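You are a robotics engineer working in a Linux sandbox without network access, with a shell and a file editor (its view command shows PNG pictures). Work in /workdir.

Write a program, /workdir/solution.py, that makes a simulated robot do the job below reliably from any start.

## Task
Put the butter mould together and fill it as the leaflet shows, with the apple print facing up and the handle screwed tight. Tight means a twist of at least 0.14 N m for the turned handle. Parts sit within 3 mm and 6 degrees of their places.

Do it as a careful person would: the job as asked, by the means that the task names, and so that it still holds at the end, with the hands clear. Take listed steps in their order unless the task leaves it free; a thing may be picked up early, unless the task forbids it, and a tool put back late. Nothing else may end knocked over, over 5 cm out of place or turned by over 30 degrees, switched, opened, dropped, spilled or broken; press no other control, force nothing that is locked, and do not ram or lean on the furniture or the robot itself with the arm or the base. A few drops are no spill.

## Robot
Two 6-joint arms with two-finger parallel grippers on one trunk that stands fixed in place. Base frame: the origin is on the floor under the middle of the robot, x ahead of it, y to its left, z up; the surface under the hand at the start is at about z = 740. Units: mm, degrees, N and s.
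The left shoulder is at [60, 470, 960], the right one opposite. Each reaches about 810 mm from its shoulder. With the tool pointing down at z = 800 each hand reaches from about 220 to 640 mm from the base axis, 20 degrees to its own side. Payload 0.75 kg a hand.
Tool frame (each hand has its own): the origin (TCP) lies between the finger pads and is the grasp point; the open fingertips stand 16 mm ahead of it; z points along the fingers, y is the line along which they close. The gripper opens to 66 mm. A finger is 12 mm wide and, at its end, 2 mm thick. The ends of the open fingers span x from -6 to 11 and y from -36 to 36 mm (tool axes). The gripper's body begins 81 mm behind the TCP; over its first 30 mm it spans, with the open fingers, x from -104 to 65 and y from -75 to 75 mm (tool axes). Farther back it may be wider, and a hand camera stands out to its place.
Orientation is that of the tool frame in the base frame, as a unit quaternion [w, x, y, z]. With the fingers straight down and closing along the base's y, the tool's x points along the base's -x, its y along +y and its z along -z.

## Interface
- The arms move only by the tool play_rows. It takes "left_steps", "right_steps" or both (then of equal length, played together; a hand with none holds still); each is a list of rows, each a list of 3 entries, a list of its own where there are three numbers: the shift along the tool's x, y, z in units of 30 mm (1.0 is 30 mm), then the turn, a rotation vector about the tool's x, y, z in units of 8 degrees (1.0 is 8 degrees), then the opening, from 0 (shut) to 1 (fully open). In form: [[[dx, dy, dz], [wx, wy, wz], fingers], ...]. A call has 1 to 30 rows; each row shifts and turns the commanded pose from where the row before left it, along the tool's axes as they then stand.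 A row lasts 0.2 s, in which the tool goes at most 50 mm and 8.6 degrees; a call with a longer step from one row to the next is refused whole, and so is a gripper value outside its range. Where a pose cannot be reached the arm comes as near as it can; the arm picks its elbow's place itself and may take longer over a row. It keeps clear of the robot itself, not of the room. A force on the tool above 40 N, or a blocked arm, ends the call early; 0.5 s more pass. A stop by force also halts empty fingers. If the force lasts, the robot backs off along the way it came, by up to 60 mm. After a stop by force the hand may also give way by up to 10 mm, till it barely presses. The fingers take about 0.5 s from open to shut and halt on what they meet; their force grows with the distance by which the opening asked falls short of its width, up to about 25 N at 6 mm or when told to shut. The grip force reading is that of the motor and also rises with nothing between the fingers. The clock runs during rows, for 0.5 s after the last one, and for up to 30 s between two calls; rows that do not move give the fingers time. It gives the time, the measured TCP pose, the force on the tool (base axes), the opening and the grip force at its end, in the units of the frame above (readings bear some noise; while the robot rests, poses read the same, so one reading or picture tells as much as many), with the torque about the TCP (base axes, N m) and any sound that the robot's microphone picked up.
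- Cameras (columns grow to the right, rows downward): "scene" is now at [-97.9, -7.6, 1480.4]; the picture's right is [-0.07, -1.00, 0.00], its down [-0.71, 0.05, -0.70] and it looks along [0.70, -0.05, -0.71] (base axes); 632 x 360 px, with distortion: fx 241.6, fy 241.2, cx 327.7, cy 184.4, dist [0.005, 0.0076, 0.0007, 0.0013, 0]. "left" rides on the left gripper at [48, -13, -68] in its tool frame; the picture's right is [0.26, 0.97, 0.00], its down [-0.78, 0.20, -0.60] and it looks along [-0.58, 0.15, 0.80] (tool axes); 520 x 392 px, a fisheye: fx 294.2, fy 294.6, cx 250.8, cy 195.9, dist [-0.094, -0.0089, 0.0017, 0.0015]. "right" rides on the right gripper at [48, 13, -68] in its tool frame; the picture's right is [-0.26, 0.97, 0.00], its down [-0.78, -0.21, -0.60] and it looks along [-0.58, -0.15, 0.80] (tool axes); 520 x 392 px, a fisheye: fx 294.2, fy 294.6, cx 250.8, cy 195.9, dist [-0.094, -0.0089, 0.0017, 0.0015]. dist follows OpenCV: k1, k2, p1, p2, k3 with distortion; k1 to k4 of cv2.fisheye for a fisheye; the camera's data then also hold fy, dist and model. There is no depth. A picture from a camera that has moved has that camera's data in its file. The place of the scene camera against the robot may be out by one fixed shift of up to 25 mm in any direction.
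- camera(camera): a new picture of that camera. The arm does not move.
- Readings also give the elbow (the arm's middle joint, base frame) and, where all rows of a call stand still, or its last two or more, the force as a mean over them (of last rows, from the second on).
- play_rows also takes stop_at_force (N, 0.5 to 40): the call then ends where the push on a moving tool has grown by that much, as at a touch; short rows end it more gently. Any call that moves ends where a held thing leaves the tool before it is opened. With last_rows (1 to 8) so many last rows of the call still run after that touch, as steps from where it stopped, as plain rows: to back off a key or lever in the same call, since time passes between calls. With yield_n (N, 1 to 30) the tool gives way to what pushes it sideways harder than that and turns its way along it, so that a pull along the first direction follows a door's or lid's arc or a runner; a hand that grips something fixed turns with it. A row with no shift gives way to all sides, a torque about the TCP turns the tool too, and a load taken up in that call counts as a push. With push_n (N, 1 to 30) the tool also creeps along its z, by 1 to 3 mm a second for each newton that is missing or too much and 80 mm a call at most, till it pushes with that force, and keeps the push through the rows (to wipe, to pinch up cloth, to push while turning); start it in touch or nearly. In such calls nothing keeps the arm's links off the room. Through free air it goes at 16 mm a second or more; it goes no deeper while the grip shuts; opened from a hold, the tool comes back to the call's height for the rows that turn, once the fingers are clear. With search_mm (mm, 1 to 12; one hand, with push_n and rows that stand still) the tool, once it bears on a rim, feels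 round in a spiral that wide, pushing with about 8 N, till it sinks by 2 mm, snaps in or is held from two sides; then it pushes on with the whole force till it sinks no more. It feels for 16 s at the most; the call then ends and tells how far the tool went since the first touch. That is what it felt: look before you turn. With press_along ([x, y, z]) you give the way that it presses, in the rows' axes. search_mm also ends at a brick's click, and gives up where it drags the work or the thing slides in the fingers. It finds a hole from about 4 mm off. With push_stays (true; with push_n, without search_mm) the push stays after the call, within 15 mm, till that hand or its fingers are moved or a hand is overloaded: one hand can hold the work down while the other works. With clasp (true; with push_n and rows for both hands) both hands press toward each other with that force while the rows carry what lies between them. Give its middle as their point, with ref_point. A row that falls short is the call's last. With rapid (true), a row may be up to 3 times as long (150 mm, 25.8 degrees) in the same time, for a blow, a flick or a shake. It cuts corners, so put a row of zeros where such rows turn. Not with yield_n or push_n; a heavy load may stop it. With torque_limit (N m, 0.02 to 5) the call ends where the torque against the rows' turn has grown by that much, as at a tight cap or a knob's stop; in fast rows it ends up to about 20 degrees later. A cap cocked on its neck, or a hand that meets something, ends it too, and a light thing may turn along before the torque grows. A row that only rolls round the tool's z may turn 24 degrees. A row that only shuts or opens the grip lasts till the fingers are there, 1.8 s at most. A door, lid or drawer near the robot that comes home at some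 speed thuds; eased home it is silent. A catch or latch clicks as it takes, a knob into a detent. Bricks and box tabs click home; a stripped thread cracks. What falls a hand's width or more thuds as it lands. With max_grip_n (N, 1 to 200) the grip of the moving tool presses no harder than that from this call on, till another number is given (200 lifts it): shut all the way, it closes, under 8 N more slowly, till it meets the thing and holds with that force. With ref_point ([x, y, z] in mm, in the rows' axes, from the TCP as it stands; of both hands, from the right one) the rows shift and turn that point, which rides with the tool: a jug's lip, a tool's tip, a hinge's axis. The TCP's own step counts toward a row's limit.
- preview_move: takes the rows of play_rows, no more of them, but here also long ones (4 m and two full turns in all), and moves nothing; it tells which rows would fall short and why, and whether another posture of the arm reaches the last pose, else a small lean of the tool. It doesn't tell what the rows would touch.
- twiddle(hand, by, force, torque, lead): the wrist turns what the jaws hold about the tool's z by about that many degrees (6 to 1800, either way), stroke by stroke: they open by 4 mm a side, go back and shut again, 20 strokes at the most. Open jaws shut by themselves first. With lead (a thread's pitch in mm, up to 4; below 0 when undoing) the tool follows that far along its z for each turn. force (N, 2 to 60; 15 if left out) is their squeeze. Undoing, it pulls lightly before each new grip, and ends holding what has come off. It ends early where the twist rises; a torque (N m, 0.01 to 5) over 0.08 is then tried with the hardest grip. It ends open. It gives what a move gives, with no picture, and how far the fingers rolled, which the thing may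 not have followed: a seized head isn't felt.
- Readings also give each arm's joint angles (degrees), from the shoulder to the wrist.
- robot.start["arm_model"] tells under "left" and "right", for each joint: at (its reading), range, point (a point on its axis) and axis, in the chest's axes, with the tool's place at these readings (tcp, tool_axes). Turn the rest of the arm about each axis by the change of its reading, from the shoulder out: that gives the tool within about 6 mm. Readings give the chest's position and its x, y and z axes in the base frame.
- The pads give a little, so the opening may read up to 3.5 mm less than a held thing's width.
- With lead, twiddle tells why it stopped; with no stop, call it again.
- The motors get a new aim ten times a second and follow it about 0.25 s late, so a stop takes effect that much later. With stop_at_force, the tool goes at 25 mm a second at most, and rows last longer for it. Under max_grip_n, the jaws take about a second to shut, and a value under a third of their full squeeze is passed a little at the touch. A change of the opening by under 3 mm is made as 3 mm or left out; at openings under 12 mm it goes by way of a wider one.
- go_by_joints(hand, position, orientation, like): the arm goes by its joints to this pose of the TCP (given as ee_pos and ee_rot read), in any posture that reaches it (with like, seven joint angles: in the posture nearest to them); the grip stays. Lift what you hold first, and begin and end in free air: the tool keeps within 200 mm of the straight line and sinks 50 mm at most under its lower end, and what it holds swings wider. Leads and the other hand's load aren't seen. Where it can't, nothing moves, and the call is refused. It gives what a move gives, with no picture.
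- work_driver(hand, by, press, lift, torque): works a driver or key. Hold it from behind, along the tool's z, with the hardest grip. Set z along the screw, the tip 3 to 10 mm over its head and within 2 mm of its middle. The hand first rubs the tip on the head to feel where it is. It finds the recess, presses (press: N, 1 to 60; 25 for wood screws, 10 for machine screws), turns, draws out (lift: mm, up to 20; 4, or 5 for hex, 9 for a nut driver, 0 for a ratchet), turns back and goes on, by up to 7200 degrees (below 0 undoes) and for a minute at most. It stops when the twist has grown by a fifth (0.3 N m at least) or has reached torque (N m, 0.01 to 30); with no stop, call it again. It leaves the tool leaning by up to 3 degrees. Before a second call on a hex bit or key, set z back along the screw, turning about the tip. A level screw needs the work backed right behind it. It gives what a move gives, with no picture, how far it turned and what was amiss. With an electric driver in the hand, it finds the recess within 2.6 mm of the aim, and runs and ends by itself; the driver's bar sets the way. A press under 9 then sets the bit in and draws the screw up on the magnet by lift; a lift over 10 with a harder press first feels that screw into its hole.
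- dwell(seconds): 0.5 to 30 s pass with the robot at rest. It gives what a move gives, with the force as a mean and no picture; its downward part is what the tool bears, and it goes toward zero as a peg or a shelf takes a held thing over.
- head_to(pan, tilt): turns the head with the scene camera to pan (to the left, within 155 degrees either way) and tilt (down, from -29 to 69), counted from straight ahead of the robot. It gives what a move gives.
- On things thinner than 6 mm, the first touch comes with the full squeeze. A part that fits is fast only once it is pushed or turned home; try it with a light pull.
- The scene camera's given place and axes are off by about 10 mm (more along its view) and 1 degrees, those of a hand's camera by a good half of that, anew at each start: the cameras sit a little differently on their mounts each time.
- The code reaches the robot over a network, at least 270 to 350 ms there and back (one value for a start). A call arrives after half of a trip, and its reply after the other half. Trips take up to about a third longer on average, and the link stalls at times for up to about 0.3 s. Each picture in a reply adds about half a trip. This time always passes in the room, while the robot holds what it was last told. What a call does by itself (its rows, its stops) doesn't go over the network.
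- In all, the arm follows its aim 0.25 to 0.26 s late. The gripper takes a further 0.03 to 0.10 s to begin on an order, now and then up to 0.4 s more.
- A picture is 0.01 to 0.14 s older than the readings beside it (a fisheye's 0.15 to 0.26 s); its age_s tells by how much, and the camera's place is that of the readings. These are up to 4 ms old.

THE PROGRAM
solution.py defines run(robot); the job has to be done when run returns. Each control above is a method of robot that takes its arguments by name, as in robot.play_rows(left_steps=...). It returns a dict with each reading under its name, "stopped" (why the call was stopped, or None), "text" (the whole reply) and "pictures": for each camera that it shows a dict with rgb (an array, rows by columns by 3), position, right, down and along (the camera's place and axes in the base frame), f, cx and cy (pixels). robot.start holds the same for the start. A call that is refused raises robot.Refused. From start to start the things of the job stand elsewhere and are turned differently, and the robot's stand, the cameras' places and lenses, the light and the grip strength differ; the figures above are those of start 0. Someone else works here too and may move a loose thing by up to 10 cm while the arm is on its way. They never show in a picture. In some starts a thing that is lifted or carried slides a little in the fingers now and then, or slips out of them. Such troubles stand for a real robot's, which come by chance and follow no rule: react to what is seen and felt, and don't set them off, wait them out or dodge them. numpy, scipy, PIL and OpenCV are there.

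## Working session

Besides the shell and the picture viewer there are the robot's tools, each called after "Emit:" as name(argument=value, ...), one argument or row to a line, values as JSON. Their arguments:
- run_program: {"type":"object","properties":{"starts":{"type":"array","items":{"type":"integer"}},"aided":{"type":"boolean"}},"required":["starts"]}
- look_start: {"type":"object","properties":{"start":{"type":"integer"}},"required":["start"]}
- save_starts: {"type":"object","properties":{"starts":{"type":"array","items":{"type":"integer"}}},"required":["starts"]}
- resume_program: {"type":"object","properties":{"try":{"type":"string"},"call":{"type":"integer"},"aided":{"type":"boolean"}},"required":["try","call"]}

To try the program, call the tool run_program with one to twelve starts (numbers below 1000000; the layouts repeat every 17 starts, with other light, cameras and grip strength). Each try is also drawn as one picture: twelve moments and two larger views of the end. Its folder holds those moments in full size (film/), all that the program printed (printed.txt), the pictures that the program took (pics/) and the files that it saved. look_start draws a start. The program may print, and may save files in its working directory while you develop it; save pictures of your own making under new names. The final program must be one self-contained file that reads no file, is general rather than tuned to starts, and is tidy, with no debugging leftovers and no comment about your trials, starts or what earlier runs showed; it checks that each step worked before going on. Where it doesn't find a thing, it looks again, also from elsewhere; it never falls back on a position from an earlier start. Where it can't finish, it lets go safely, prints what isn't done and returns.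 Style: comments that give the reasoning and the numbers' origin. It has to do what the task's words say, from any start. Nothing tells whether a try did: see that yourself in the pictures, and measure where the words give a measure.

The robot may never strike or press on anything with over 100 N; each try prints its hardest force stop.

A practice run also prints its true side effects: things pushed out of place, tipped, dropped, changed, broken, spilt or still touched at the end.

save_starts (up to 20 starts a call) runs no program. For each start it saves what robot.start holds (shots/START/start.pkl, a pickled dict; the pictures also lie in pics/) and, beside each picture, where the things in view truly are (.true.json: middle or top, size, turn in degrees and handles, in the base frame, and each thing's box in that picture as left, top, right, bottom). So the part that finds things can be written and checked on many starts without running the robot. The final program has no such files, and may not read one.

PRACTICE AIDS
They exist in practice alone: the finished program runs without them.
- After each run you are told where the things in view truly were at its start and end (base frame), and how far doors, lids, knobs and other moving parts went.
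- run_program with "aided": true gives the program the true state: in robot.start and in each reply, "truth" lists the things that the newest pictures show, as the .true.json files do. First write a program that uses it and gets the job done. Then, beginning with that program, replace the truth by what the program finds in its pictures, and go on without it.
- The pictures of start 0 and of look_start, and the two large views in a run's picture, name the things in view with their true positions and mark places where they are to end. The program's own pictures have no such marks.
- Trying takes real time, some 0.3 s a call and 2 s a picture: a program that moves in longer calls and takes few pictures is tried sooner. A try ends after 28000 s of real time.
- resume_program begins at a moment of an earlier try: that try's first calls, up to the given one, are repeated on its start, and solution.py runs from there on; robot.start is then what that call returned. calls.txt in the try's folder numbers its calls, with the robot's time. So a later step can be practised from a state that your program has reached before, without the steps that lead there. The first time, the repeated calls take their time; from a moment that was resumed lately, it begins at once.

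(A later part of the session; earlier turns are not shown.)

```bash
cd /workdir; sed -n 481,930p solution.py
```

```text
# ----------------------------------------------------------------- estimator
# The arms read several degrees off, and the fits leave about a millimetre of play. So one Kalman
# filter carries everything that is uncertain: each arm's joint offsets, each camera's mount and
# each part's pose, as a tree of frames. Every picture corrects all of them together.

class Frame:
    """A pose relative to a parent frame (None: the room), with six uncertain numbers."""

    def __init__(self, world, parent, local, sigma):
        self.world, self.parent, self.local = world, parent, local
        self.slot = slice(len(world.cov), len(world.cov) + 6)
        world.frames.append(self)
        world.cov = np.pad(world.cov, (0, 6))
        world.cov[self.slot, self.slot] = np.diag(np.square(sigma))

    def pose(self):
        return self.local if self.parent is None else self.parent.pose() @ self.local

    def own_motion(self):
        return adjoint(self.pose())

    def motion(self):
        """How this frame moves in the room with each of the filter's numbers."""
        G = np.zeros((6, len(self.world.cov))) if self.parent is None else self.parent.motion()
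        G[:, self.slot] = self.own_motion()
        return G

    def relative(self, other):
        """How this frame moves against another (None: the room), in its own axes."""
        return adjoint(inv(self.pose())) @ (self.motion() - (0 if other is None else other.motion()))

    def correct(self, x):
        self.local = self.local @ step(x)

    def loosen(self, sigma, keep=1.0, axes=None):
        """Adds uncertainty along the given axes (a pose in the room); keep is the share of the old error that stays."""
        A = np.eye(6) if axes is None else adjoint(inv(self.pose()) @ axes)
        F, cov = A @ np.diag(np.ones(6) * keep) @ inv(A), self.world.cov
        cov[self.slot] = F @ cov[self.slot]
        cov[:, self.slot] = cov[:, self.slot] @ F.T
        cov[self.slot, self.slot] += A @ np.diag(np.square(sigma)) @ A.T

    def set_pose(self, T):
        self.local = T if self.parent is None else inv(self.parent.pose()) @ T

    def attach(self, parent):
        """From now on this frame moves with another one."""
        T, F = self.pose(), np.eye(len(self.world.cov))
        F[self.slot] = self.relative(parent)
        self.world.cov = F @ self.world.cov @ F.T
        self.parent = parent
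        self.set_pose(T)

    def rides_on(self, other):
        return self is other or (self.parent is not None and self.parent.rides_on(other))

    def group(self):
        """The bodies that move with this frame, itself first if it is one."""
        return sorted((b for b in self.world.bodies if b.rides_on(self)), key=lambda b: b is not self)


class Joints(Frame):
    """The end of an arm; its uncertain numbers are the offsets of the six joint readings."""

    def __init__(self, world, parent, side, q):
        super().__init__(world, parent, chain(side, q)[0], [1.0, 0.8, 0.8, 2.5, 2.5, 2.5])
        self.side, self.q, self.offset = side, q, np.zeros(6)

    def own_motion(self):
        _, points, axes = chain(self.side, self.q + self.offset)
        return adjoint(self.parent.pose()) @ np.vstack([np.radians(np.cross(points, axes)).T, axes.T])

    def correct(self, x):
        self.offset = self.offset + x
        self.local = chain(self.side, self.q + self.offset)[0]


class Body(Frame):
    def __init__(self, world, kind, parent, local, sigma):
        super().__init__(world, parent, local, sigma)
        self.kind, self.lean = kind, 0
        world.bodies.append(self)

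    @property
    def shape(self):
        held = self.parent is not None and not isinstance(self.parent, Body)
        return SHAPES["held butter" if held and self.kind == "butter" else self.kind]

    def tilt(self, lean):
        """How a board's pose changes as it tips about one edge of its foot."""
        return shift(z=0.09 * abs(lean)) @ (turn(x=lean) if self.kind == "side" else turn(y=lean))

    def set_lean(self, lean):
        self.local, self.lean = self.local @ inv(self.tilt(self.lean)) @ self.tilt(lean), lean

    def upright(self):
        """The pose without the lean, which is where shutting fingers bring a board."""
        return self.pose() @ inv(self.tilt(self.lean))

    def tumbled(self):
        return self.upright()[2, 2] < 0.97

    def middle(self):
        return apply(self.pose(), self.shape.middle)

    def root(self):
        """The rack or the base that this body stands in; else the body itself."""
        return self.parent if isinstance(self.parent, Body) else self


class Linkage:
    """The frames of one arm: its foot, its joints, the tool and the camera on it."""

    # The cameras' nominal mounts, from the poses that come with their pictures.
    MOUNT = {"left": (47.362, -12.531, -67.542, -31.157, -23.953, 72.406),
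             "right": (47.593, 12.637, -68.495, -25.668, -33.379, 100.801)}
    DRIFT = np.array([0.7, 0.7, 0.7, 0.17, 0.17, 0.17])  # what fixed joint offsets leave unexplained

    def __init__(self, world, side, q):
        self.world, self.side, self.width = world, side, 66.0
        self.foot = Frame(world, None, np.eye(4), [9.0, 3.0, 2.5, 0.25, 0.35, 0.1])
        self.joints = Joints(world, self.foot, side, q)
        self.tool = Frame(world, self.joints, np.eye(4), self.DRIFT)
        self.camera = Frame(world, self.tool, step(self.MOUNT[side]), [5, 5, 5, 0.4, 0.4, 0.4])
        world.arms.append(self)

    @property
    def q(self):
        return self.joints.q

    @property
    def other(self):
        return self.world.arms[self is self.world.arms[0]]

    def moved_to(self, q):
        """Takes new joint readings. The unexplained part of the error is forgotten over some 25 degrees of travel."""
        keep = np.exp(-norm((q - self.q) * [1, 1, 1, 0.5, 0.5, 0.5]) / 25 - 0.01)
        self.joints.q = q
        self.joints.correct(np.zeros(6))
        self.tool.local = step(keep * unstep(self.tool.local))
        self.tool.loosen(self.DRIFT * np.sqrt(1 - keep ** 2), keep)

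    def joints_for(self, T):
        """The readings at which the tool truly has pose T (or each pose of a stack)."""
        return solve_joints(self.side, inv(self.foot.local) @ T @ inv(self.tool.local)) - self.joints.offset

    def pose_at(self, q):
        """The tool's true pose at the readings q."""
        return self.foot.local @ chain(self.side, q + self.joints.offset)[0] @ self.tool.local

    def hulls(self):
        """The arm as convex clouds of points in the room."""
        T, points = self.tool.pose(), chain(self.side, self.q)[1]
        palm = np.array([(x, y, z) for x in (-60, 0, 70) for y in (-75, 0, 75) for z in (-81, -130)])
        ball = 55 * np.vstack([np.eye(3), -np.eye(3)])
        links = [(points[0], points[2]), (points[2], points[3]), (points[3], apply(T, (0, 0, -120)))]
        return ([apply(T, h) for h in Fingers(self.width).hulls()],
                [apply(T, palm)] + [(np.linspace(a, b, 5)[:, None] + ball).reshape(-1, 3) for a, b in links])


class World:
    def __init__(self):
        self.cov, self.frames, self.bodies, self.arms = np.zeros((0, 0)), [], [], []
        self.random = np.random.default_rng(0)
        self.scene_camera, self.handled = None, collections.Counter()  # how often each kind of part was picked up
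        self.lost = {}  # for each kind, the pose in which a part was last known
        self.balked = []  # places to which the fingers did not get down
        # Maps: the table's top, where nothing unknown stands on it, and how high unknown things may be.
        size = GRID.shape[:2]
        self.top, self.free, self.relief = np.ones(size, bool), np.zeros(size, bool), np.zeros(size)

    def save(self):
        return self.cov.copy(), list(self.bodies), [(f, dict(f.__dict__)) for f in self.frames]

    def restore(self, saved):
        self.cov, self.bodies, self.frames = saved[0].copy(), list(saved[1]), [f for f, _ in saved[2]]
        for frame, state in saved[2]:
            frame.__dict__.update(state)

    def camera_of(self, picture):
        """The picture's camera, with its arm set back to where it was at the time."""
        if picture.arm is None:
            return self.scene_camera
        if not np.array_equal(picture.arm.q, picture.joints):
            picture.arm.moved_to(picture.joints)
        return picture.arm.camera

    @contextlib.contextmanager
    def reviewing(self):
        """Old pictures set the arms back; this brings them up to date afterwards."""
        now = [arm.q for arm in self.arms]
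        yield
        for arm, q in zip(self.arms, now):
            arm.moved_to(q)

    def mask_robot(self, picture):
        to_camera, mask = inv(self.camera_of(picture).pose()), picture.blocked.astype(np.uint8)
        for arm in self.arms:
            fingers, rest = arm.hulls()
            for hull in fingers if arm is picture.arm else fingers + rest:
                P = apply(to_camera, hull)
                P = P[P[:, 2] > -0.2 * norm(P, axis=1)] if arm is picture.arm else P[P[:, 2] > 20]
                if len(P) > 2:
                    cv2.fillConvexPoly(mask, cv2.convexHull(picture.project(P).round().astype(np.int32)), 1)
        picture.blocked = cv2.dilate(mask, cv2.getStructuringElement(cv2.MORPH_ELLIPSE, (9, 9))) > 0

    def absorb(self, H, information, pull):
        """The Kalman update for a measurement of the six numbers H x, given in information form."""
        gain = self.cov @ H.T @ inv(np.eye(6) + information @ H @ self.cov @ H.T)
        x = gain @ pull
        cov = self.cov - gain @ information @ H @ self.cov
        self.cov = (cov + cov.T) / 2
        for frame in self.frames:
            frame.correct(x[frame.slot])

    def sighting(self, picture, shape, T, ignore=()):
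        """What the picture should show of a shape at T (camera's axes), among the known bodies."""
        to_camera, others = inv(self.camera_of(picture).pose()), [(shape, T)]
        here = apply(T, shape.middle)
        for body in self.bodies:
            U = to_camera @ body.pose()
            there = apply(U, body.shape.middle)
            apart = np.arccos(np.clip(unit(here) @ unit(there), -1, 1))
            if body not in ignore and apart < 1.6 * (shape.radius / norm(here) + body.shape.radius / norm(there)):
                others.append((body.shape, U))
        return Sighting(picture, shape, T, others)

    def unexplained(self, picture):
        """A map that is 1 where the picture shows neither the robot nor an edge of a known body."""
        to_camera, weights = inv(self.camera_of(picture).pose()), np.float32(~picture.blocked)
        for body in self.bodies:
            T = to_camera @ body.pose()
            seen = self.sighting(picture, body.shape, T, [body])
            ends = [picture.project(apply(T, seen.points + k * seen.along)) for k in (-0.6, 0.6)]
            cv2.polylines(weights, np.int32(np.stack(ends, 1).round()), False, 0.2, 4)
        return weights

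    def match(self, picture, frame, sight, least=0.55, present=False):
        """Fits a frame's shape to the picture and, if it fits, corrects the filter.

        sight(T) gives the Sighting for a pose; present says that the thing is known to be in view.
        Returns the share of edges found; None if too little is in view.
        """
        camera = self.camera_of(picture)
        T, H = inv(camera.pose()) @ frame.pose(), frame.relative(camera)
        cov, seen = H @ self.cov @ H.T, sight(T)
        if len(seen.points) < 20:
            return None
        J = seen.linearise(T)[2]
        spread = np.sqrt(np.einsum("nij,jk,nik->n", J, cov, J).mean())  # in pixels
        # A search over 5 pixels and 3 mm wide can mistake one edge for another unless most of the shape is in view.
        extent = np.sqrt(np.trace(cov[:3, :3]) + np.trace(cov[3:, 3:]) * np.radians(seen.shape.radius / 2) ** 2)
        doubtful = spread > 5 and extent > 3 and not present
        fits = [seen.refine(T, cov, np.zeros(6))] if spread < 12 or present else []
        if spread > 1.2 and (not doubtful or seen.in_view >= 0.5):
            for by_colour in (True, False) if present else (True,):
                x = seen.search(T, cov, self.random, by_colour)
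                there = sight(T @ step(x))
                if len(there.points) >= 20:
                    fits.append(there.refine(T, cov, x))
        if not fits:
            return None
        x, information, pull, share = max(fits, key=lambda fit: fit[3])
        if doubtful:
            if seen.in_view < 0.5 and share < 0.8:
                return None
            least = max(least, 0.7)
        if share >= least:
            self.absorb(H, information, pull)
            if np.abs(x).max() > 1.5:
                # A large correction is not linear in the filter's numbers: make the rest of it as well.
                H = frame.relative(camera)
                rest = unstep(inv(inv(camera.pose()) @ frame.pose()) @ T @ step(x))
                x = self.cov @ H.T @ np.linalg.solve(H @ self.cov @ H.T + 1e-6 * np.eye(6), rest)
                for f in self.frames:
                    f.correct(x[f.slot])
        return share if share >= least else 0.0 if seen.in_view > 0.25 else None

    def in_view(self, picture, body):
        camera = self.camera_of(picture).pose()
        seen = self.sighting(picture, body.shape, inv(camera) @ body.pose(), [body])
        return len(seen.points) >= 30 and seen.in_view > 0.15 and norm(camera[:3, 3] - body.middle()) < 330

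    def see(self, picture, body, least=0.55, present=False):
        return self.match(picture, body, lambda T: self.sighting(picture, body.shape, T, [body]), least, present)

    def follow(self, picture, body, suppose, guesses, enough, doubt=lambda: 0.0):
        """Matches a body that may have moved, trying suppose(guess) for each guess until the fit is good enough.
        guesses tells by how much better each one has to fit, and doubt() how much the outcome adds to that.
        Returns the share of edges found."""
        before, best = self.save(), (0.0, 0.0, None)
        for guess in sorted(guesses, key=guesses.get):
            suppose(guess)
            share = self.see(picture, body, 0.55 + 1.2 * guesses[guess], present=True) or 0.0
            if share - guesses[guess] - doubt() > best[0]:
                best = share - guesses[guess] - doubt(), share, self.save()
            self.restore(before)
            if best[1] >= enough:
                break
        self.restore(best[2] or before)
        return best[1]

    def observe(self, picture, skip=()):
        """Matches all bodies near enough to be measured, the largest in the picture first."""
        eye = self.camera_of(picture).pose()[:3, 3]
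        size = {b: b.shape.radius / norm(b.middle() - eye) for b in self.bodies}
        near = [b for b in self.bodies if norm(b.middle() - eye) < 520 and b not in skip]
        return {b: self.see(picture, b) for b in sorted(near, key=size.get, reverse=True)}


# ------------------------------------------------------------ finding things

CELL = 4.0
GRID = np.stack(np.meshgrid(np.arange(160, 860, CELL), np.arange(-640, 640, CELL), indexing="ij"), -1)
ON_TABLE = np.array([1.0, 1.0, 0.02, 0.02, 0.02, 1.0])  # scales an uncertainty for a thing that stands level

LYING = shift(z=16.7) @ turn(y=-90) @ shift(z=-21)  # the handle on its side
COUNTS = {"base": 1, "side": 2, "end": 2, "butter": 1, "print": 1, "press": 1, "clamp": 2, "handle": 1}
RACK_SLOTS = {"side": ("long rack", [turn(z=a) @ shift(y=-28.2, z=8) for a in (0, 180)]),
              "end": ("short rack", [turn(z=a) @ shift(x=-26.3, z=8) for a in (90, 270)])}
# How far a part may be off its place in what holds it.
PLAY = {"long rack": [3, 0.6, 0.1, 0.5, 0.05, 0.4], "short rack": [0.5, 2, 0.1, 0.05, 0.5, 0.7], "base": [0.4] * 6}
# The leans at which a board comes to rest: against either rail of a rack's slot, or outward in the base's.
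LEANS = {"long rack": (0, 13, -13), "short rack": (0, 13, -13), "base": (0, 9)}


def guises(kind, count):
    """The ways in which up to so many parts of a kind may be met, as groups: lists of (kind, pose in the group)."""
    groups = [[(kind, LYING)]] if kind == "handle" else []
    if kind in RACK_SLOTS:
        name, slots = RACK_SLOTS[kind]
        groups += [[(name, np.eye(4))] + [(kind, T) for T in slots[:n]] for n in range(count, 0, -1)]
    return groups + [[(kind, np.eye(4))]]


def stances(body):
    """The ways in which a part may be stood on the table: upright; a tumbled one, on its way there, on any face."""
    turns = [turn(x, y) for x, y in ((90, 0), (-90, 0), (0, 90), (0, -90), (180, 0)) if body.tumbled()]
    centred = shift(*-body.shape.middle * [1, 1, 0])
    others = [shift(z=-apply(R, body.shape.points)[:, 2].min()) @ R @ centred for R in turns]
    return [np.eye(4)] + ([LYING] if body.kind == "handle" else others)


def cells(P):
    """The grid cells under points, as an index."""
    i = np.clip(np.round((P[..., :2] - GRID[0, 0]) / CELL).astype(int), 0, np.array(GRID.shape[:2]) - 1)
    return i[..., 0], i[..., 1]


def votes(world, pictures, colour, height):
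    """For each grid cell at a height: how many pictures show the colour there, and how many show table."""
    points, yes, no = np.dstack([GRID, np.full(GRID.shape[:2], TABLE + height)]), 0.0, 0.0
    for picture in pictures:
        P = apply(inv(world.camera_of(picture).pose()), points)
        uv = picture.project(P)
        clear = picture.clear(uv) & (P[..., 2] > 0.4 * norm(P, axis=-1))
        yes = yes + clear * picture.sample(picture.maps[colour], uv)
        no = no + clear * picture.sample(picture.maps["table"], uv)
    return yes, no


def proposals(world, pictures, members, allowed, count):
    """Level poses at which a block of the group's size is filled with its colour and has table all round."""
    solids = [(SHAPES[kind], T) for kind, T in (members[1:] if "rack" in members[0][0] else members[:1])]
    corners = np.vstack([apply(T, (s.boxes if len(s.boxes) else s.blocks).reshape(-1, 3)) for s, T in solids])
    centre = (corners.min(0) + corners.max(0)) / 2 * [1, 1, 0]
    size = corners.max(0) - centre
    # The block looks the same from several sides; the group may not.
    lopsided, square = np.abs(sum(T[:2, 3] for _, T in members)).max() > 10, abs(size[0] - size[1]) < 5
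    spins = range(0, 360, 45) if members[0][1] is LYING else (0, 180) if lopsided else (0, 90) if square else (0,)
    # Seen from the robot, a low cut shows where the block begins and a high one where it ends.
    low, high = {"clamp": (0.6, 0.9), "handle": (0.35, 0.7)}.get(members[0][0], (0.25, 0.92))
    cuts = [votes(world, pictures, solids[-1][0].colour, share * size[2]) for share in (low, high)]
    yes, no = np.minimum(cuts[0][0], cuts[1][0]), np.maximum(cuts[0][1], cuts[1][1])
    filled, empty = world.top * yes / (yes + 3 * no + 0.2), no / (no + 0.2)
    reach = int(np.hypot(*size[:2]) / CELL) + 5
    window = np.dstack(np.meshgrid(*[np.arange(-reach, reach + 1) * CELL] * 2, indexing="ij"))
    yaws, score = np.arange(0, 180, 6.0), []
    for yaw in yaws:
        d = (np.abs(window @ turn(z=yaw)[:2, :2]) - size[:2]).max(-1)
        inside, ring = 1.0 * (d < 0), 1.0 * ((d > 3) & (d < 14))
        score.append(sum(cv2.filter2D(image, -1, kernel / kernel.sum(), borderType=cv2.BORDER_CONSTANT)
                         for image, kernel in ((filled, inside), (empty, ring))) - 1)
    score, found = np.where(allowed, score, -1), []
    for _ in range(count):
        i, a, b = np.unravel_index(score.argmax(), score.shape)
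        if score[i, a, b] > 0.05:
            found.append([flat(*GRID[a, b], yaws[i] + spin) @ shift(*-centre) for spin in spins])
        alike = np.abs(wrap(2 * (yaws - yaws[i]))) < (50 if reach > 12 else 360)
        score[alike, max(a - 5, 0):a + 6, max(b - 5, 0):b + 6] = -1
    return found


class Surroundings:
    """The known things round a place, as maps with cells of 1 mm, and the nearest pictures of it."""

    SIZE = 500

    def __init__(self, world, pictures, place):
        self.corner, self.heights = place[:2] - self.SIZE / 2, np.full((self.SIZE,) * 2, TABLE, np.float32)
        for body in world.bodies:
            for block in body.shape.blocks:
                P = apply(body.pose(), list(itertools.product(*block.T)))
                hull = cv2.convexHull(np.int32(P[:, :2] - self.corner)[:, ::-1].copy())
                top = cv2.fillConvexPoly(np.zeros_like(self.heights), hull, P[:, 2].max())
                self.heights = np.maximum(self.heights, top)
        nearest = sorted(pictures, key=lambda p: norm(world.camera_of(p).pose()[:3, 3] - place))[:4]
        self.views = [(p, T, world.unexplained(p), self.shadow(T[:3, 3]))
                      for p in nearest for T in [world.camera_of(p).pose()]]

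    def shadow(self, eye):
        """The height under which each cell is hidden from an eye."""
        heights, (x, y) = self.heights.copy(), eye[:2] - self.corner
        for k in np.linspace(1.02, 2, 70):
            away = np.array([[k, 0, (1 - k) * y], [0, k, (1 - k) * x]])
            cast = cv2.warpAffine(self.heights, away, heights.shape, flags=cv2.INTER_NEAREST)
            heights = np.maximum(heights, eye[2] + k * (cast - eye[2]))
        return heights

    def under(self, heights, P):
        i = np.clip(P[..., :2] - self.corner, 0, self.SIZE - 1).astype(int)
        return heights[i[..., 0], i[..., 1]]

    def resting(self, shape, R, places):
        """Where the middle of a shape comes to rest when it is let down over each place, turned by each R."""
        P = np.float32(shape.skin[shape.distance(shape.skin) > -2.5] - shape.middle) @ np.float32(R).transpose(0, 2, 1)
        return np.c_[places[:, :2], (self.under(self.heights, P[..., :2] + places[:, None, :2]) - P[..., 2]).max(1) + 2]

    def resemblance(self, shape, R, middles, blur):
        """A quick measure of how well a shape fits the pictures at each of many poses."""
        length = np.cumsum(norm(shape.along, axis=1) * shape.convex)
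        i = np.searchsorted(length, np.linspace(1, length[-1], 72))
        offset, along, face_a, face_b = (np.float32(v[i]) @ np.float32(R).transpose(0, 2, 1) for v in
                                         (shape.points - shape.middle, unit(shape.along), shape.face_a, shape.face_b))
        P, score = offset + np.float32(middles)[:, None], 0.0
        for picture, camera, unexplained, shadow in self.views:
            view = P - np.float32(camera[:3, 3])
            sees_a, sees_b = (view * face_a).sum(-1) < 0, (view * face_b).sum(-1) < 0
            uv, ahead, inside = (picture.project(Q @ np.float32(camera[:3, :3]))
                                 for Q in (view, view + along, view - 0.3 * offset))
            normal = unit((ahead - uv)[..., ::-1] * [1, -1])
            outward = np.sign((normal * (uv - inside)).sum(-1)) * (sees_a != sees_b)
            colour, shade = (picture.steepness(name, blur, uv, normal) for name in (shape.colour, "shade"))
            edges = np.clip(-colour * outward, -0.3, 0.8) + 0.6 * shape.inner * 2 * np.tanh(2 * np.abs(shade))
            fill = (picture.sample(picture.maps[shape.colour], inside) - 0.85) * picture.clear(inside)
            visible = (sees_a | sees_b) & (P[..., 2] > self.under(shadow, P) - 3)
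            score = score + ((edges * picture.sample(unexplained, uv) + fill * picture.clear(uv) / 2) * visible).mean(1)
        return score / len(self.views)
```

```bash
cd /workdir; sed -n 931,1400p solution.py
```

```text
def tumbles(world, pictures, kind, T):
    """Poses in which a part that fell from about T may lie, on or against the known things.

    Many random poses are let tip until they rest; the likeliest are then varied, each by itself.
    """
    def varied(R, sigma):
        return Rotation.from_rotvec(random.normal(size=(len(R), 3)) * sigma, degrees=True).as_matrix() @ R

    shape, random, start, found = SHAPES[kind], world.random, apply(T, SHAPES[kind].middle), []
    around = Surroundings(world, pictures, start)
    # Poses to draw from, with their scatter in shift and turn: as the part fell, rolled over, in line with the mould.
    draws = [(T, 20, [5, 5, 20]), (T, 20, [5, 5, 20]), (T, 40, [5, 5, 25]), (T, 30, 100), (T, 30, 100), (T, 55, 100)]
    draws += [(b.pose(), [12, 1.5, 0], [40, 40, 2])
              for b in world.bodies if b.kind == "base" and norm(b.middle() - start) < 200]
    for U, scatter, spin in draws:
        R = U[:3, :3] @ varied(np.tile(np.eye(3), (4000, 1, 1)), spin)
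        middles = around.resting(shape, R, apply(U, shape.middle + random.normal(size=(len(R), 3)) * scatter))
        for sigma in np.geomspace(25, 2, 14):
            other = varied(R, [sigma, sigma, 0])
            there = around.resting(shape, other, middles)
            lower = there[:, 2] < middles[:, 2]
            R[lower], middles[lower] = other[lower], there[lower]
        best = np.argsort(-around.resemblance(shape, R, middles, 4))[:20]
        found.append((R[best], middles[best]))
    R, middles = map(np.concatenate, zip(*found))
    for size in np.geomspace(5, 0.7, 12):
        sigma = size * (np.arange(24 * len(R)) % 24 > 0)[:, None]  # the first of each 24 stays as it is
        R = varied(R.repeat(24, 0), sigma)
        middles = around.resting(shape, R, middles.repeat(24, 0) + random.normal(size=(len(R), 3)) * sigma)
        score = around.resemblance(shape, R, middles, 4 if size > 3 else 2 if size > 1.2 else 1)
        best = score.reshape(-1, 24).argmax(1) + np.arange(0, len(R), 24)
        R, middles, score = R[best], middles[best], score[best]
    for _ in range(5):
        k = score.argmax()
        poses = [pose(R[k], middles[k]) @ shift(*-shape.middle)]
        if kind == "handle":  # it is round, and its grips come from its +x: that is to point up, else at the robot
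            poses[0] = poses[0] @ turn(z=heading(np.array([-0.2, 0, 1]) @ R[k]))
        if kind in ("print", "press", "butter"):  # these look the same either way up, but for the boards' marks
            poses.append(poses[0] @ shift(z=shape.boxes[0, :, 2].sum()) @ turn(x=180))
        if score[k] > 0.05:
            yield sorted(poses, key=lambda U: -U[2, 2])[:1 if kind == "butter" else 2]
        score[(norm(middles - middles[k], axis=1) < 5) & (np.abs((R * R[k]).sum(1)).min(1) > 0.99)] = -1


def map_table(world, pictures):
    """Notes where the table is bare or bears known things. Beyond that, as at the leaflet that
    leans at the back, anything is taken to rise at 60 degrees."""
    bare = cv2.morphologyEx(np.uint8(votes(world, pictures, "table", 0)[1] > 0.7), cv2.MORPH_OPEN, np.ones((3, 3)))
    if world.top.all():
        _, labels, stats, _ = cv2.connectedComponentsWithStats(cv2.morphologyEx(bare, cv2.MORPH_OPEN, np.ones((9, 9))))
        largest = (labels == 1 + stats[1:, cv2.CC_STAT_AREA].argmax()).astype(np.uint8)
        world.top = cv2.fillConvexPoly(np.zeros_like(bare), cv2.convexHull(cv2.findNonZero(largest)), 1) > 0
    level = np.dstack([GRID, np.full(GRID.shape[:2], TABLE + 10)])
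    known = np.any([b.shape.distance(apply(inv(b.pose()), level)) < 25 for b in world.bodies], 0)
    world.free |= world.top & ((bare > 0) | known)
    unknown = (~world.free & ~known & (GRID[..., 0] > 450)).astype(np.uint8)
    world.relief = np.minimum(1.7 * CELL * cv2.distanceTransform(unknown, cv2.DIST_L2, 3), 200)


def marks_agree(world, pictures, body):
    """Whether a board shows the marks that it should. The print board has two holes, and an apple on its upper
    face; the pressing board has its screw there."""
    (_, _, bottom), (_, _, top) = body.shape.boxes[0]
    middle = [(x, y, z) for x in (-2, 0, 2) for y in (-2, 0, 2) for z in np.linspace(0, body.shape.high[2] - top, 8)]
    spots, verdicts = (middle, [(-38.8, 0, 0), (38.8, 0, 0)], [(x, y, 0) for x in (-38.8, 38.8) for y in (12, -12)]), []
    for picture in pictures:
        T = inv(world.camera_of(picture).pose()) @ body.pose()
        eye = inv(T)[:3, 3]
        face = T @ (shift(z=top) if eye[2] > 0 else shift(z=bottom) @ turn(x=180))
        uv = [picture.project(apply(face, P)) for P in spots]
        if picture.fisheye and picture.clear(np.vstack(uv)).all() and norm(eye) < min(480, 4 * abs(eye[2])):
            mark, holes, plain = (picture.sample(picture.maps["shade"], u[None])[0] for u in uv)
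            # The marks differ from the plain wood by 0.9 and more, its grain by 0.3 at most. A shadow may lie
            # across the board, so each hole is judged by the wood beside it.
            verdicts.append(((plain.reshape(2, 2).mean(1) - holes).min() > 0.55) == (body.kind == "print")
                            and (np.abs(mark - np.median(plain)).max() > 0.7) == (eye[2] > 0))
    return 2 * sum(verdicts) >= max(len(verdicts), body.tumbled())


def suppose_group(world, members, T):
    """Puts the members into the world, standing on the table at about T."""
    kind, local = members[0]
    first = Body(world, kind, None, T @ local, np.zeros(6))
    # The butter may lie on its slate, or half on it.
    sigma = [4, 4, 4, 4, 4, 5] if kind == "butter" else ON_TABLE * [4, 4, 1, 1, 1, 15 if kind == "handle" else 5]
    first.loosen(sigma if T[2, 3] == TABLE else [2] * 6, axes=T)
    return [first] + [Body(world, kind, first, local, PLAY[first.kind]) for kind, local in members[1:]]


def credit(world, pictures, bodies):
    """Fits supposed bodies to the pictures. Returns how well they fit (0 to 1)."""
    far = {p: norm(world.camera_of(p).pose()[:3, 3] - bodies[0].middle()) for p in pictures}
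    fits, rack_fits, kind = [], [0.0], bodies[0].kind
    for picture in sorted(pictures, key=far.get):
        shares = [world.see(picture, body, 0.6) for body in bodies[::-1]]
        fits += [(share, 1 / far[picture]) for share, body in zip(shares, bodies[::-1])
                 if share is not None and "rack" not in body.kind]
        rack_fits += [shares[-1] or 0.0]
        if len(fits) >= 6 or (len(fits) >= 3 and not any(share for share, _ in fits)):
            break
    P = np.vstack([apply(b.pose(), b.shape.skin) for b in bodies])
    others = [b for b in world.bodies if b not in bodies and b is not bodies[0].parent]
    if not fits or any(b.shape.distance(apply(inv(b.pose()), P)).min() < -1.5 for b in others):
        return 0.0
    shares, weights = np.array(fits).T
    score = (shares * weights).sum() / (weights.sum() + 0.25 * weights.mean())  # one picture alone proves less
    if kind in ("print", "press") and not marks_agree(world, pictures, bodies[0]):
        score *= 0.5
    return score * (0.5 if "rack" in kind and max(rack_fits) < 0.6 else 1)


def find(world, pictures, members, near=None, radius=150.0):
    """Adds the best-fitting instance of a group to the world and returns its bodies, or None."""
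    allowed = world.top & (near is None or norm(GRID - near[:2], axis=-1) < radius)
    kind = members[0][0]
    for body in world.bodies:
        if {kind, body.kind} != {"butter", "slate"}:
            level = np.dstack([GRID, np.full(GRID.shape[:2], min(body.middle()[2], TABLE + 30))])
            allowed &= body.shape.distance(apply(inv(body.pose()), level)) > 10
    before, best = world.save(), (0.55, None, None)
    may_tumble = kind in world.lost and members[0][1] is not LYING
    fallen = tumbles(world, pictures, kind, world.lost[kind]) if may_tumble else ()
    for poses in itertools.chain(proposals(world, pictures, members, allowed, 6), fallen):
        for T in poses:
            bodies = suppose_group(world, members, T)
            score = credit(world, pictures, bodies)
            if score > best[0]:
                best = score, bodies, world.save()
            world.restore(before)
        if best[0] > 0.8:
            break
    if best[1]:
        world.restore(best[2])
    return best[1]


def find_in(world, pictures, kind, holder, local, lean=0):
    """Adds a part to the world if the pictures show it at a given place in a rack or in the mould."""
    before = world.save()
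    body = Body(world, kind, holder, local, np.add(PLAY[holder.kind], [1, 1, 0.5, 1, 1, 1]))
    body.set_lean(lean)
    score = credit(world, pictures, [body])
    if score < 0.65:
        world.restore(before)
    return score >= 0.65


# -------------------------------------------------------------------- motion

def read_pose(reply, side):
    w, x, y, z = reply[side + "_ee_rot"]
    return pose(Rotation.from_quat([x, y, z, w]).as_matrix(), reply[side + "_ee_pos"])


def between(A, B, n):
    """n poses on the straight way from A to B, the last one B."""
    turning, shares = unstep(inv(A) @ B)[3:], np.arange(1, n + 1) / n
    return np.array([pose((A @ turn(*turning * t))[:3, :3], A[:3, 3] + t * (B - A)[:3, 3]) for t in shares])


class Arm(Linkage):
    """Drives one arm to true poses.

    Friction lets each joint rest anywhere within a band round its command, which is up to 10 mm at
    the tool. A shake of the command half as wide again as that band hardly moves the arm but takes it
    to the band's middle, to about 0.7 mm. What then still lacks (sag, load) is learnt and added.
    """

    # Half the band of each joint, measured by moving it to and fro: the hand 300 mm out from the shoulder, and 520 mm.
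    BAND_NEAR, BAND_FAR = np.array([[0.16, 0.6, 0.48, 0.24, 0.3, 0.26], [0.16, 0.95, 0.48, 0.24, 0.3, 0.26]])
    SAG_FAR = np.array([0.0, -0.7, 0.0, 0.0, 0.0, 0.0])  # what the command has to add against the arm's weight
    MOST_BIAS = np.array([1.2, 2.5, 2.8, 2.3, 2.3, 2.0])  # the most that load and friction call for in free air
    PHASE = np.array([1, 0, 2, 3, 0, 1])  # in rows, four to a shake; chosen so that the joints do not add up

    def __init__(self, world, robot, side):
        self.robot, self.command = robot, read_pose(robot.start, side)
        super().__init__(world, side, solve_joints(side, self.command))
        self.opening, self.width = 66.0, robot.start[side + "_gripper_width"]
        self.gains = white_balance(robot.start["pictures"][side]["rgb"])
        self.bias, self.lessons = np.zeros(6), 0  # lessons: how often the bias was corrected at this place
        self.adrift = False  # whether the robot's command is known only roughly
        self.parked, self.held, self.grip = False, None, None

    @staticmethod
    def stretch(q):
        """How far out the hand is at joint readings: 0 for near, 1 for far."""
        upper, lower = np.radians(q[..., 1] + ELBOW_KINK), np.radians(q[..., 1] + q[..., 2])
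        return ramp(UPPER_ARM * np.sin(upper) + FOREARM * np.sin(lower), 300, 520)

    def friction(self, path):
        """The band and the sag at each of a path's joint readings."""
        far = self.stretch(path)[:, None]
        return self.BAND_NEAR + far * (self.BAND_FAR - self.BAND_NEAR), far * self.SAG_FAR

    def pose(self):
        return self.tool.pose()

    def call(self, control, **options):
        """Runs one of the robot's controls. Returns why it ended early, if it did."""
        reply = getattr(self.robot, control)(**options)
        for arm in self.world.arms:
            arm.moved_to(solve_joints(arm.side, read_pose(reply, arm.side)))
            arm.width = reply[arm.side + "_gripper_width"]
        self.reply = reply
        why = reply["stopped"] or next((key for key in reply if "out of reach" in key), None)
        if why or "push_n" in options:
            self.command = read_pose(reply, self.side)
            self.adrift = "the commanded pose is now the measured" not in str(why)
        return why

    def repeat(self, count, move=(0, 0, 0), roll=0.0, **options):
        """Plays one row so many times: a move along the tool's axes and a roll about its z."""
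        row = [(np.array(move) / 30).tolist(), [0, 0, roll / 8], self.opening / 66]
        return self.call("play_rows", **{self.side + "_steps": [row] * count}, **options)

    def play(self, commands, pace=1.0, **options):
        """Plays a list of commanded poses as rows."""
        rows, poses = [], []
        for target in commands:
            v = unstep(inv(self.command) @ target)
            n = int(max(norm(v[:3]) / 48, norm(v[3:]) / 8.4) / pace) + 1  # a row's limits
            for T in between(self.command, target, n):
                v, self.command = unstep(inv(self.command) @ T), T
                rows.append([(v[:3] / 30).tolist(), (v[3:] / 8).tolist(), self.opening / 66])
                poses.append(T)
        for i in range(0, len(rows), 30):
            why = self.call("play_rows", **{self.side + "_steps": rows[i:i + 30]}, **options)
            stop = re.match(r"stopped in row (\d+).*force on the tool passed", why or "")
            if stop and pace > 0.1:
                # Far out, friction and load alone can read as 40 N; going on slowly cures that.
                return self.play(poses[i + int(stop[1]) - 1:], 0.12 if pace == 1 else 0.06, **options)
            if why:
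                raise Trouble(why)

    def follow(self, path, push):
        """Commands a path of joint readings; push is what each row adds against friction, in bands."""
        band, sag = self.friction(path)
        commands = np.clip(path + push * band + sag + self.bias, JOINT_LOW - 4, JOINT_HIGH + 0.3)
        self.play([chain(self.side, q)[0] for q in commands])

    def sweep(self, corners, pace):
        """Goes through joint readings at an even pace (mm a row), easing in and out, since jerks read as forces."""
        corners = [self.q, *corners]
        fine = np.vstack([[self.q]] + [np.linspace(a, b, 13)[1:] for a, b in zip(corners, corners[1:])])
        tips = np.array([chain(self.side, q)[0][:3, 3] for q in fine])
        rows = np.maximum(norm(np.diff(tips, axis=0), axis=1) / pace,
                          (np.abs(np.diff(fine, axis=0)) / [4, 4, 4, 6, 6, 7]).max(1))
        rows = np.r_[0, np.cumsum(rows + 1e-9)]
        n = int(rows[-1]) + 3
        ease = np.minimum(np.minimum(np.arange(1, n + 1), np.arange(n, 0, -1)), 2.5)
        path = np.array([np.interp(np.cumsum(ease) / ease.sum() * rows[-1], rows, c) for c in fine.T]).T
        path[1:-1] = (path[:-2] + 2 * path[1:-1] + path[2:]) / 4
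        self.follow(path, np.clip(np.diff(path, axis=0, prepend=[self.q]) * 5, -1, 1))
        self.lessons = 0

    def travel(self, goal):
        """Goes to joint readings by a clear way."""
        self.sweep(route(self, goal), 10.0 if self.laden() else 16.0 if self.held else 30.0)

    def laden(self):
        return self.held is not None and self.held.kind == "base"

    def line(self, T, pace=4.0, start=None):
        """Goes straight to a true pose, so many mm a row, under a shake that dies away there.
        Returns what the joints lack."""
        start = self.pose() if start is None else start
        v = unstep(inv(start) @ T)
        poses = between(start, T, int(max(norm(v[:3]) / pace, norm(v[3:]) / (0.5 * pace))) + 2)
        path = self.joints_for(np.array([*poses, *[T] * 12]))
        if joint_room(path).min() < min(joint_room(self.q), 0) - 0.1:
            raise Trouble(f"the {self.side} arm cannot reach")
        k, width = np.arange(len(path))[:, None], 0.5 if self.laden() else 1.55
        self.follow(path, width * np.minimum((len(path) - 1 - k) / 14, 1) * np.cos((k + self.PHASE) * np.pi / 2))
        return path[-1] - self.q

    def settle(self, T, within=1.5, tries=4):
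        """Goes straight to a pose in free air and corrects until it is that near (twice as much in height)."""
        place, bias = np.inf, None
        for _ in range(tries):
            lack, self.lessons = self.line(T), self.lessons + 1
            error = norm((self.pose() - T)[:3, 3] * [1, 1, 0.5])
            if error > 5 and norm(self.pose()[:3, 3] - place) < 2:
                # The hand did not follow the correction: it touches something, and more would only press.
                self.bias = bias
                break
            # A small lack is mostly the shake's own scatter, so it is averaged; a large one is taken nearly whole.
            place, bias, share = self.pose()[:3, 3], self.bias, 0.85 if error > 2.5 else max(0.85 / self.lessons, 0.35)
            self.bias = np.clip(bias + share * np.clip(lack, -2.5, 2.5), -self.MOST_BIAS, self.MOST_BIAS)
            if self.adrift:
                self.command = chain(self.side, self.q + self.friction(self.q[None])[1][0])[0]
                self.bias, self.lessons, self.adrift = np.zeros(6), 0, False
            if error < within:
                break

    def rise(self, height):
        """Goes straight up; at the end of the arm's reach, up and back."""
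        T = shift(z=height) @ self.pose()
        if joint_room(self.joints_for(between(self.pose(), T, 5))).min() > -0.05:
            self.settle(T, 4.0, 2)
        else:
            self.sweep([within_reach(self, T, 0)], 6.0)

    def feel_in(self, force, width):
        """Presses down and feels round in a spiral until the held part sinks into its place."""
        self.repeat(5, push_n=force, search_mm=width, press_along=(-self.command[2, :3]).tolist())
        self.anchor()

    def anchor(self):
        """After a push the robot's command is not known; a stop at the lightest touch sets it to the measured pose."""
        if self.adrift and not self.repeat(6, -self.command[2, :3], stop_at_force=0.5):
            self.command = read_pose(self.reply, self.side)

    def roll(self, angle, pace, **options):
        """Turns the hand about its own axis, so many degrees a row. Returns why it ended early, if it did."""
        rows = int(abs(angle) / pace) + 1
        for n in [30] * (rows // 30) + [rows % 30] * (rows % 30 > 0):
            self.command = self.command @ turn(z=angle * n / rows)
            why = self.repeat(n, roll=angle / rows, **options)
            if why:
                return why

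    def twist(self):
        """The torque with which the held thing resists a roll (N m)."""
        return -np.dot(self.reply[self.side + "_wrist_torque"], read_pose(self.reply, self.side)[:3, 2])

    def set_opening(self, width, **options):
        self.opening = float(np.clip(width, 0, 66))
        self.play([self.command] * 3, **options)

    def picture(self, mask=True):
        picture = Picture(self.robot.camera(camera=self.side)["pictures"][self.side], self.gains, self)
        if mask:
            self.world.mask_robot(picture)
        return picture


# ------------------------------------------------------------------ planning

@functools.lru_cache(maxsize=64)
def hand_points(width):
    """Points over the hand in tool axes, and the room that each needs: none at the tips, more farther back."""
    # A board's corner could poke between a finger's edges, so there are three more lines down its back.
    lines = [np.hstack([c, np.linspace(c[:, 2], c[:, 3], 5, axis=1)[:, 1:-1]]) for c in Fingers(width).corners]
    fingers = [np.linspace(c[i], c[i + 1], n).reshape(-1, 3) for c in lines for i, n in ((0, 8), (1, 5))]
    body = [(x, y, z) for x in np.linspace(-104, 65, 9) for y in np.linspace(-75, 75, 8) for z in (-81, -130)
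            if z == -81 or x in (-104, 65) or abs(y) == 75]
    camera = [(x, y, z) for x, z in ((45, -66), (66, -54), (78, -73)) for y in (-35, -12, 12, 35)]
    P = np.vstack([*fingers, body, camera])
    return P, np.minimum(0.06 * norm(P[:, ::2] - [3.5, 16], axis=1), 6.0)


# The corners of the hand that can meet the table, and a hand as an obstacle to the other one.
PALM = np.array([(x, s * y, z) for x, y, z in ((-104, 75, -81), (65, 75, -81), (66, 35, -54), (78, 35, -73))
                 for s in (1, -1)])
HAND = Shape("dark", [(-104, 78, -78, 78, -230, -54), (-25, 22, -65, 65, -54, 16)])


def clearance(world, P, ignore=()):
    """How far each point is from the table, from what stands on it, and from the robot's trunk and shoulders."""
    x, y, z = np.moveaxis(P, -1, 0)
    trunk, shoulders = np.maximum(x - 175, z - 832), np.hypot(x - 60, abs(y) - 470) - 115
    room = np.min([z - TABLE - world.relief[cells(P)], trunk, shoulders], 0)
    for body in world.bodies:
        if body not in ignore:
            near = norm(P - body.middle(), axis=-1) < body.shape.radius + np.minimum(room, 40)
            room[near] = np.minimum(room[near], body.shape.distance(apply(inv(body.pose()), P[near])))
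    return room


def gaps(body, poses, others, free=True):
    """Seen from above, how far the body and its riders keep from the others, and within a map's free cells,
    at each of the poses."""
    free = np.full(GRID.shape[:2], free, np.uint8)
    for other in others:
        if not other.rides_on(body):
            rows, columns = cells(apply(other.pose(), other.shape.points))
            cv2.fillConvexPoly(free, cv2.convexHull(np.int32(np.c_[columns, rows])), 0)
    room = CELL * cv2.distanceTransform(free, cv2.DIST_L2, 3).clip(0, 50)
    P = np.vstack([apply(inv(body.pose()) @ b.pose(), points[::3])
                   for b in body.group() for points in (b.shape.points, b.shape.skin)])
    return np.array([room[cells(apply(T, P))].min() for T in poses])


def leaning(lean):
    """The tool pose whose fingertips reach down to the origin, leaning toward +x with the camera underneath."""
    return shift(z=5 * abs(np.sin(np.radians(lean)))) @ turn(y=-lean) @ DOWN @ shift(-3.5, 0, -16)


class Grip:
    """One way to pinch a part: the tool's pose in the part's axes before the fingers shut, and after.

    bend is the elbow's angle under which the part's weight begins to read as an overload; slack is the
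    room between the open fingers and the part.
    """

    def __init__(self, before, after, width, cost, depth=14, skew=0, bend=0, slack=16):
        self.before, self.after, self.width, self.cost = before, after, width, cost
        self.depth, self.skew, self.bend, self.slack = depth, skew, bend, slack

    def gape(self, body):
        """The opening with which to come down."""
        return self.width and min(self.width + self.slack + 0.8 * abs(self.skew) + 2.2 * abs(body.lean), 66.0)


def pinches(top, depth, azimuth, width, offsets=(0,), skews=(0,), cost=0.0,
            roll=0, bend=0, centre=(0, 0), stance=np.eye(4)):
    """Grips that go so deep under the top and close across the azimuth, for a part in the given stance.
    The offsets from the centre count away from the hand's camera; the first is the best.

    The pads stay flat on the part however the hand leans about the closing line, and leaning outward
    adds up to 120 mm of reach. A part may also be met askew or rolled: it turns as the fingers shut.
    """
    grips = []
    for offset, way, lean, skew in itertools.product(offsets, (azimuth, azimuth + 180), range(-30, 51, 5), skews):
        place = inv(stance) @ shift(*centre, top - depth) @ turn(z=way) @ shift(offset)
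        G = shift(0.5 * depth * np.tan(np.radians(lean))) @ leaning(lean)
        price = cost + abs(offset - offsets[0]) / 30 + (lean / 35) ** 2 + abs(skew) / 25 + 0.5 * bool(skew)
        grips.append(Grip(place @ turn(z=skew) @ turn(x=roll) @ G, place @ G, width, price, depth, skew, bend))
    return grips


def pinches_round(xs, top, depth, width, cost):
    """Grips from all sides, for pegs; without a width, the shut fingers are set on the places."""
    return [g for x in xs for azimuth in range(0, 180, 15)
            for g in pinches(top, depth, azimuth, width, cost=cost, centre=(x, 0))]


def pinches_lying(a, b, cost):
    """Grips on the lying handle, squarely between two points (z, radius) on opposite sides of its outline."""
    pairs = [apply(LYING, [(0, s * a[1], a[0]), (0, -s * b[1], b[0])])[:, :2] for s in (1, -1)[:1 + bool(a[1])]]
    return [g for A, B in pairs for g in pinches(LYING[2, 3] + 7, 14, heading(A - B) + 90, norm(A - B),
                                                 cost=cost, centre=(A + B) / 2, stance=LYING)]


def pinches_flat(azimuth, width, *centres):
    """Grips on a clamp that lies on either face."""
    faces = [shift(z=5) @ turn(y=90) @ turn(z=way) for way in (0, 180)]
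    return [g for face in faces for centre in centres
            for g in pinches(10, 7.5, azimuth, width, skews=(0, -20, 20), cost=0.5, centre=centre, stance=face)]


def pinches_tilted():
    """Upside down, the pressing board rests on its screw and one long edge, tilted by 30 degrees. Upright fingers
    meet two opposite edges, 12 and 28 mm high: they hold it so, or roll it onto its long side, which serves too."""
    tilts = [shift(z=20.4) @ turn(x=180 + tilt) @ shift(z=-8.25) for tilt in (30, -30)]
    return [g for tilt in tilts for centre in (-28, 28)
            for g in pinches(28, 21, 0, 56.3, cost=0.5, centre=(centre, 0), stance=tilt)]


def horn_grips():
    """Grips on the horn beside a side's notch: the only hold on a side that lies flat. At 45 degrees to its face,
    they also serve to stand it up. One whose foot lies on the base is met more steeply, clear of the notch's floor."""
    grips = []
    for x, face, angle, way in itertools.product((-84.1, 84.1), (90, 270), (42, 45, 48, 58, 68, 78), (0, 180)):
        steep = max(angle - 48, 0) / 15
        place = shift(x, 0, 74 + steep) @ turn(z=face) @ shift(-1)
        G = place @ turn(y=angle) @ turn(z=way) @ DOWN @ shift(-3.5, 0, -16)
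        grips.append(Grip(G, G, 8.2, 2.0 + steep, 8, slack=5.5))
    return grips


def knob_grips(pitches):
    """Grips across the handle's knob, at these angles between the hand and the handle's axis."""
    poses = [shift(z=29.5) @ turn(y=pitch) @ turn(z=way) @ DOWN @ shift(-3, 0, -6)
             for pitch in pitches for way in (0, 180)]
    return [Grip(G, G, 33.4, 0.0) for G in poses]


def turning_grips(kind):
```

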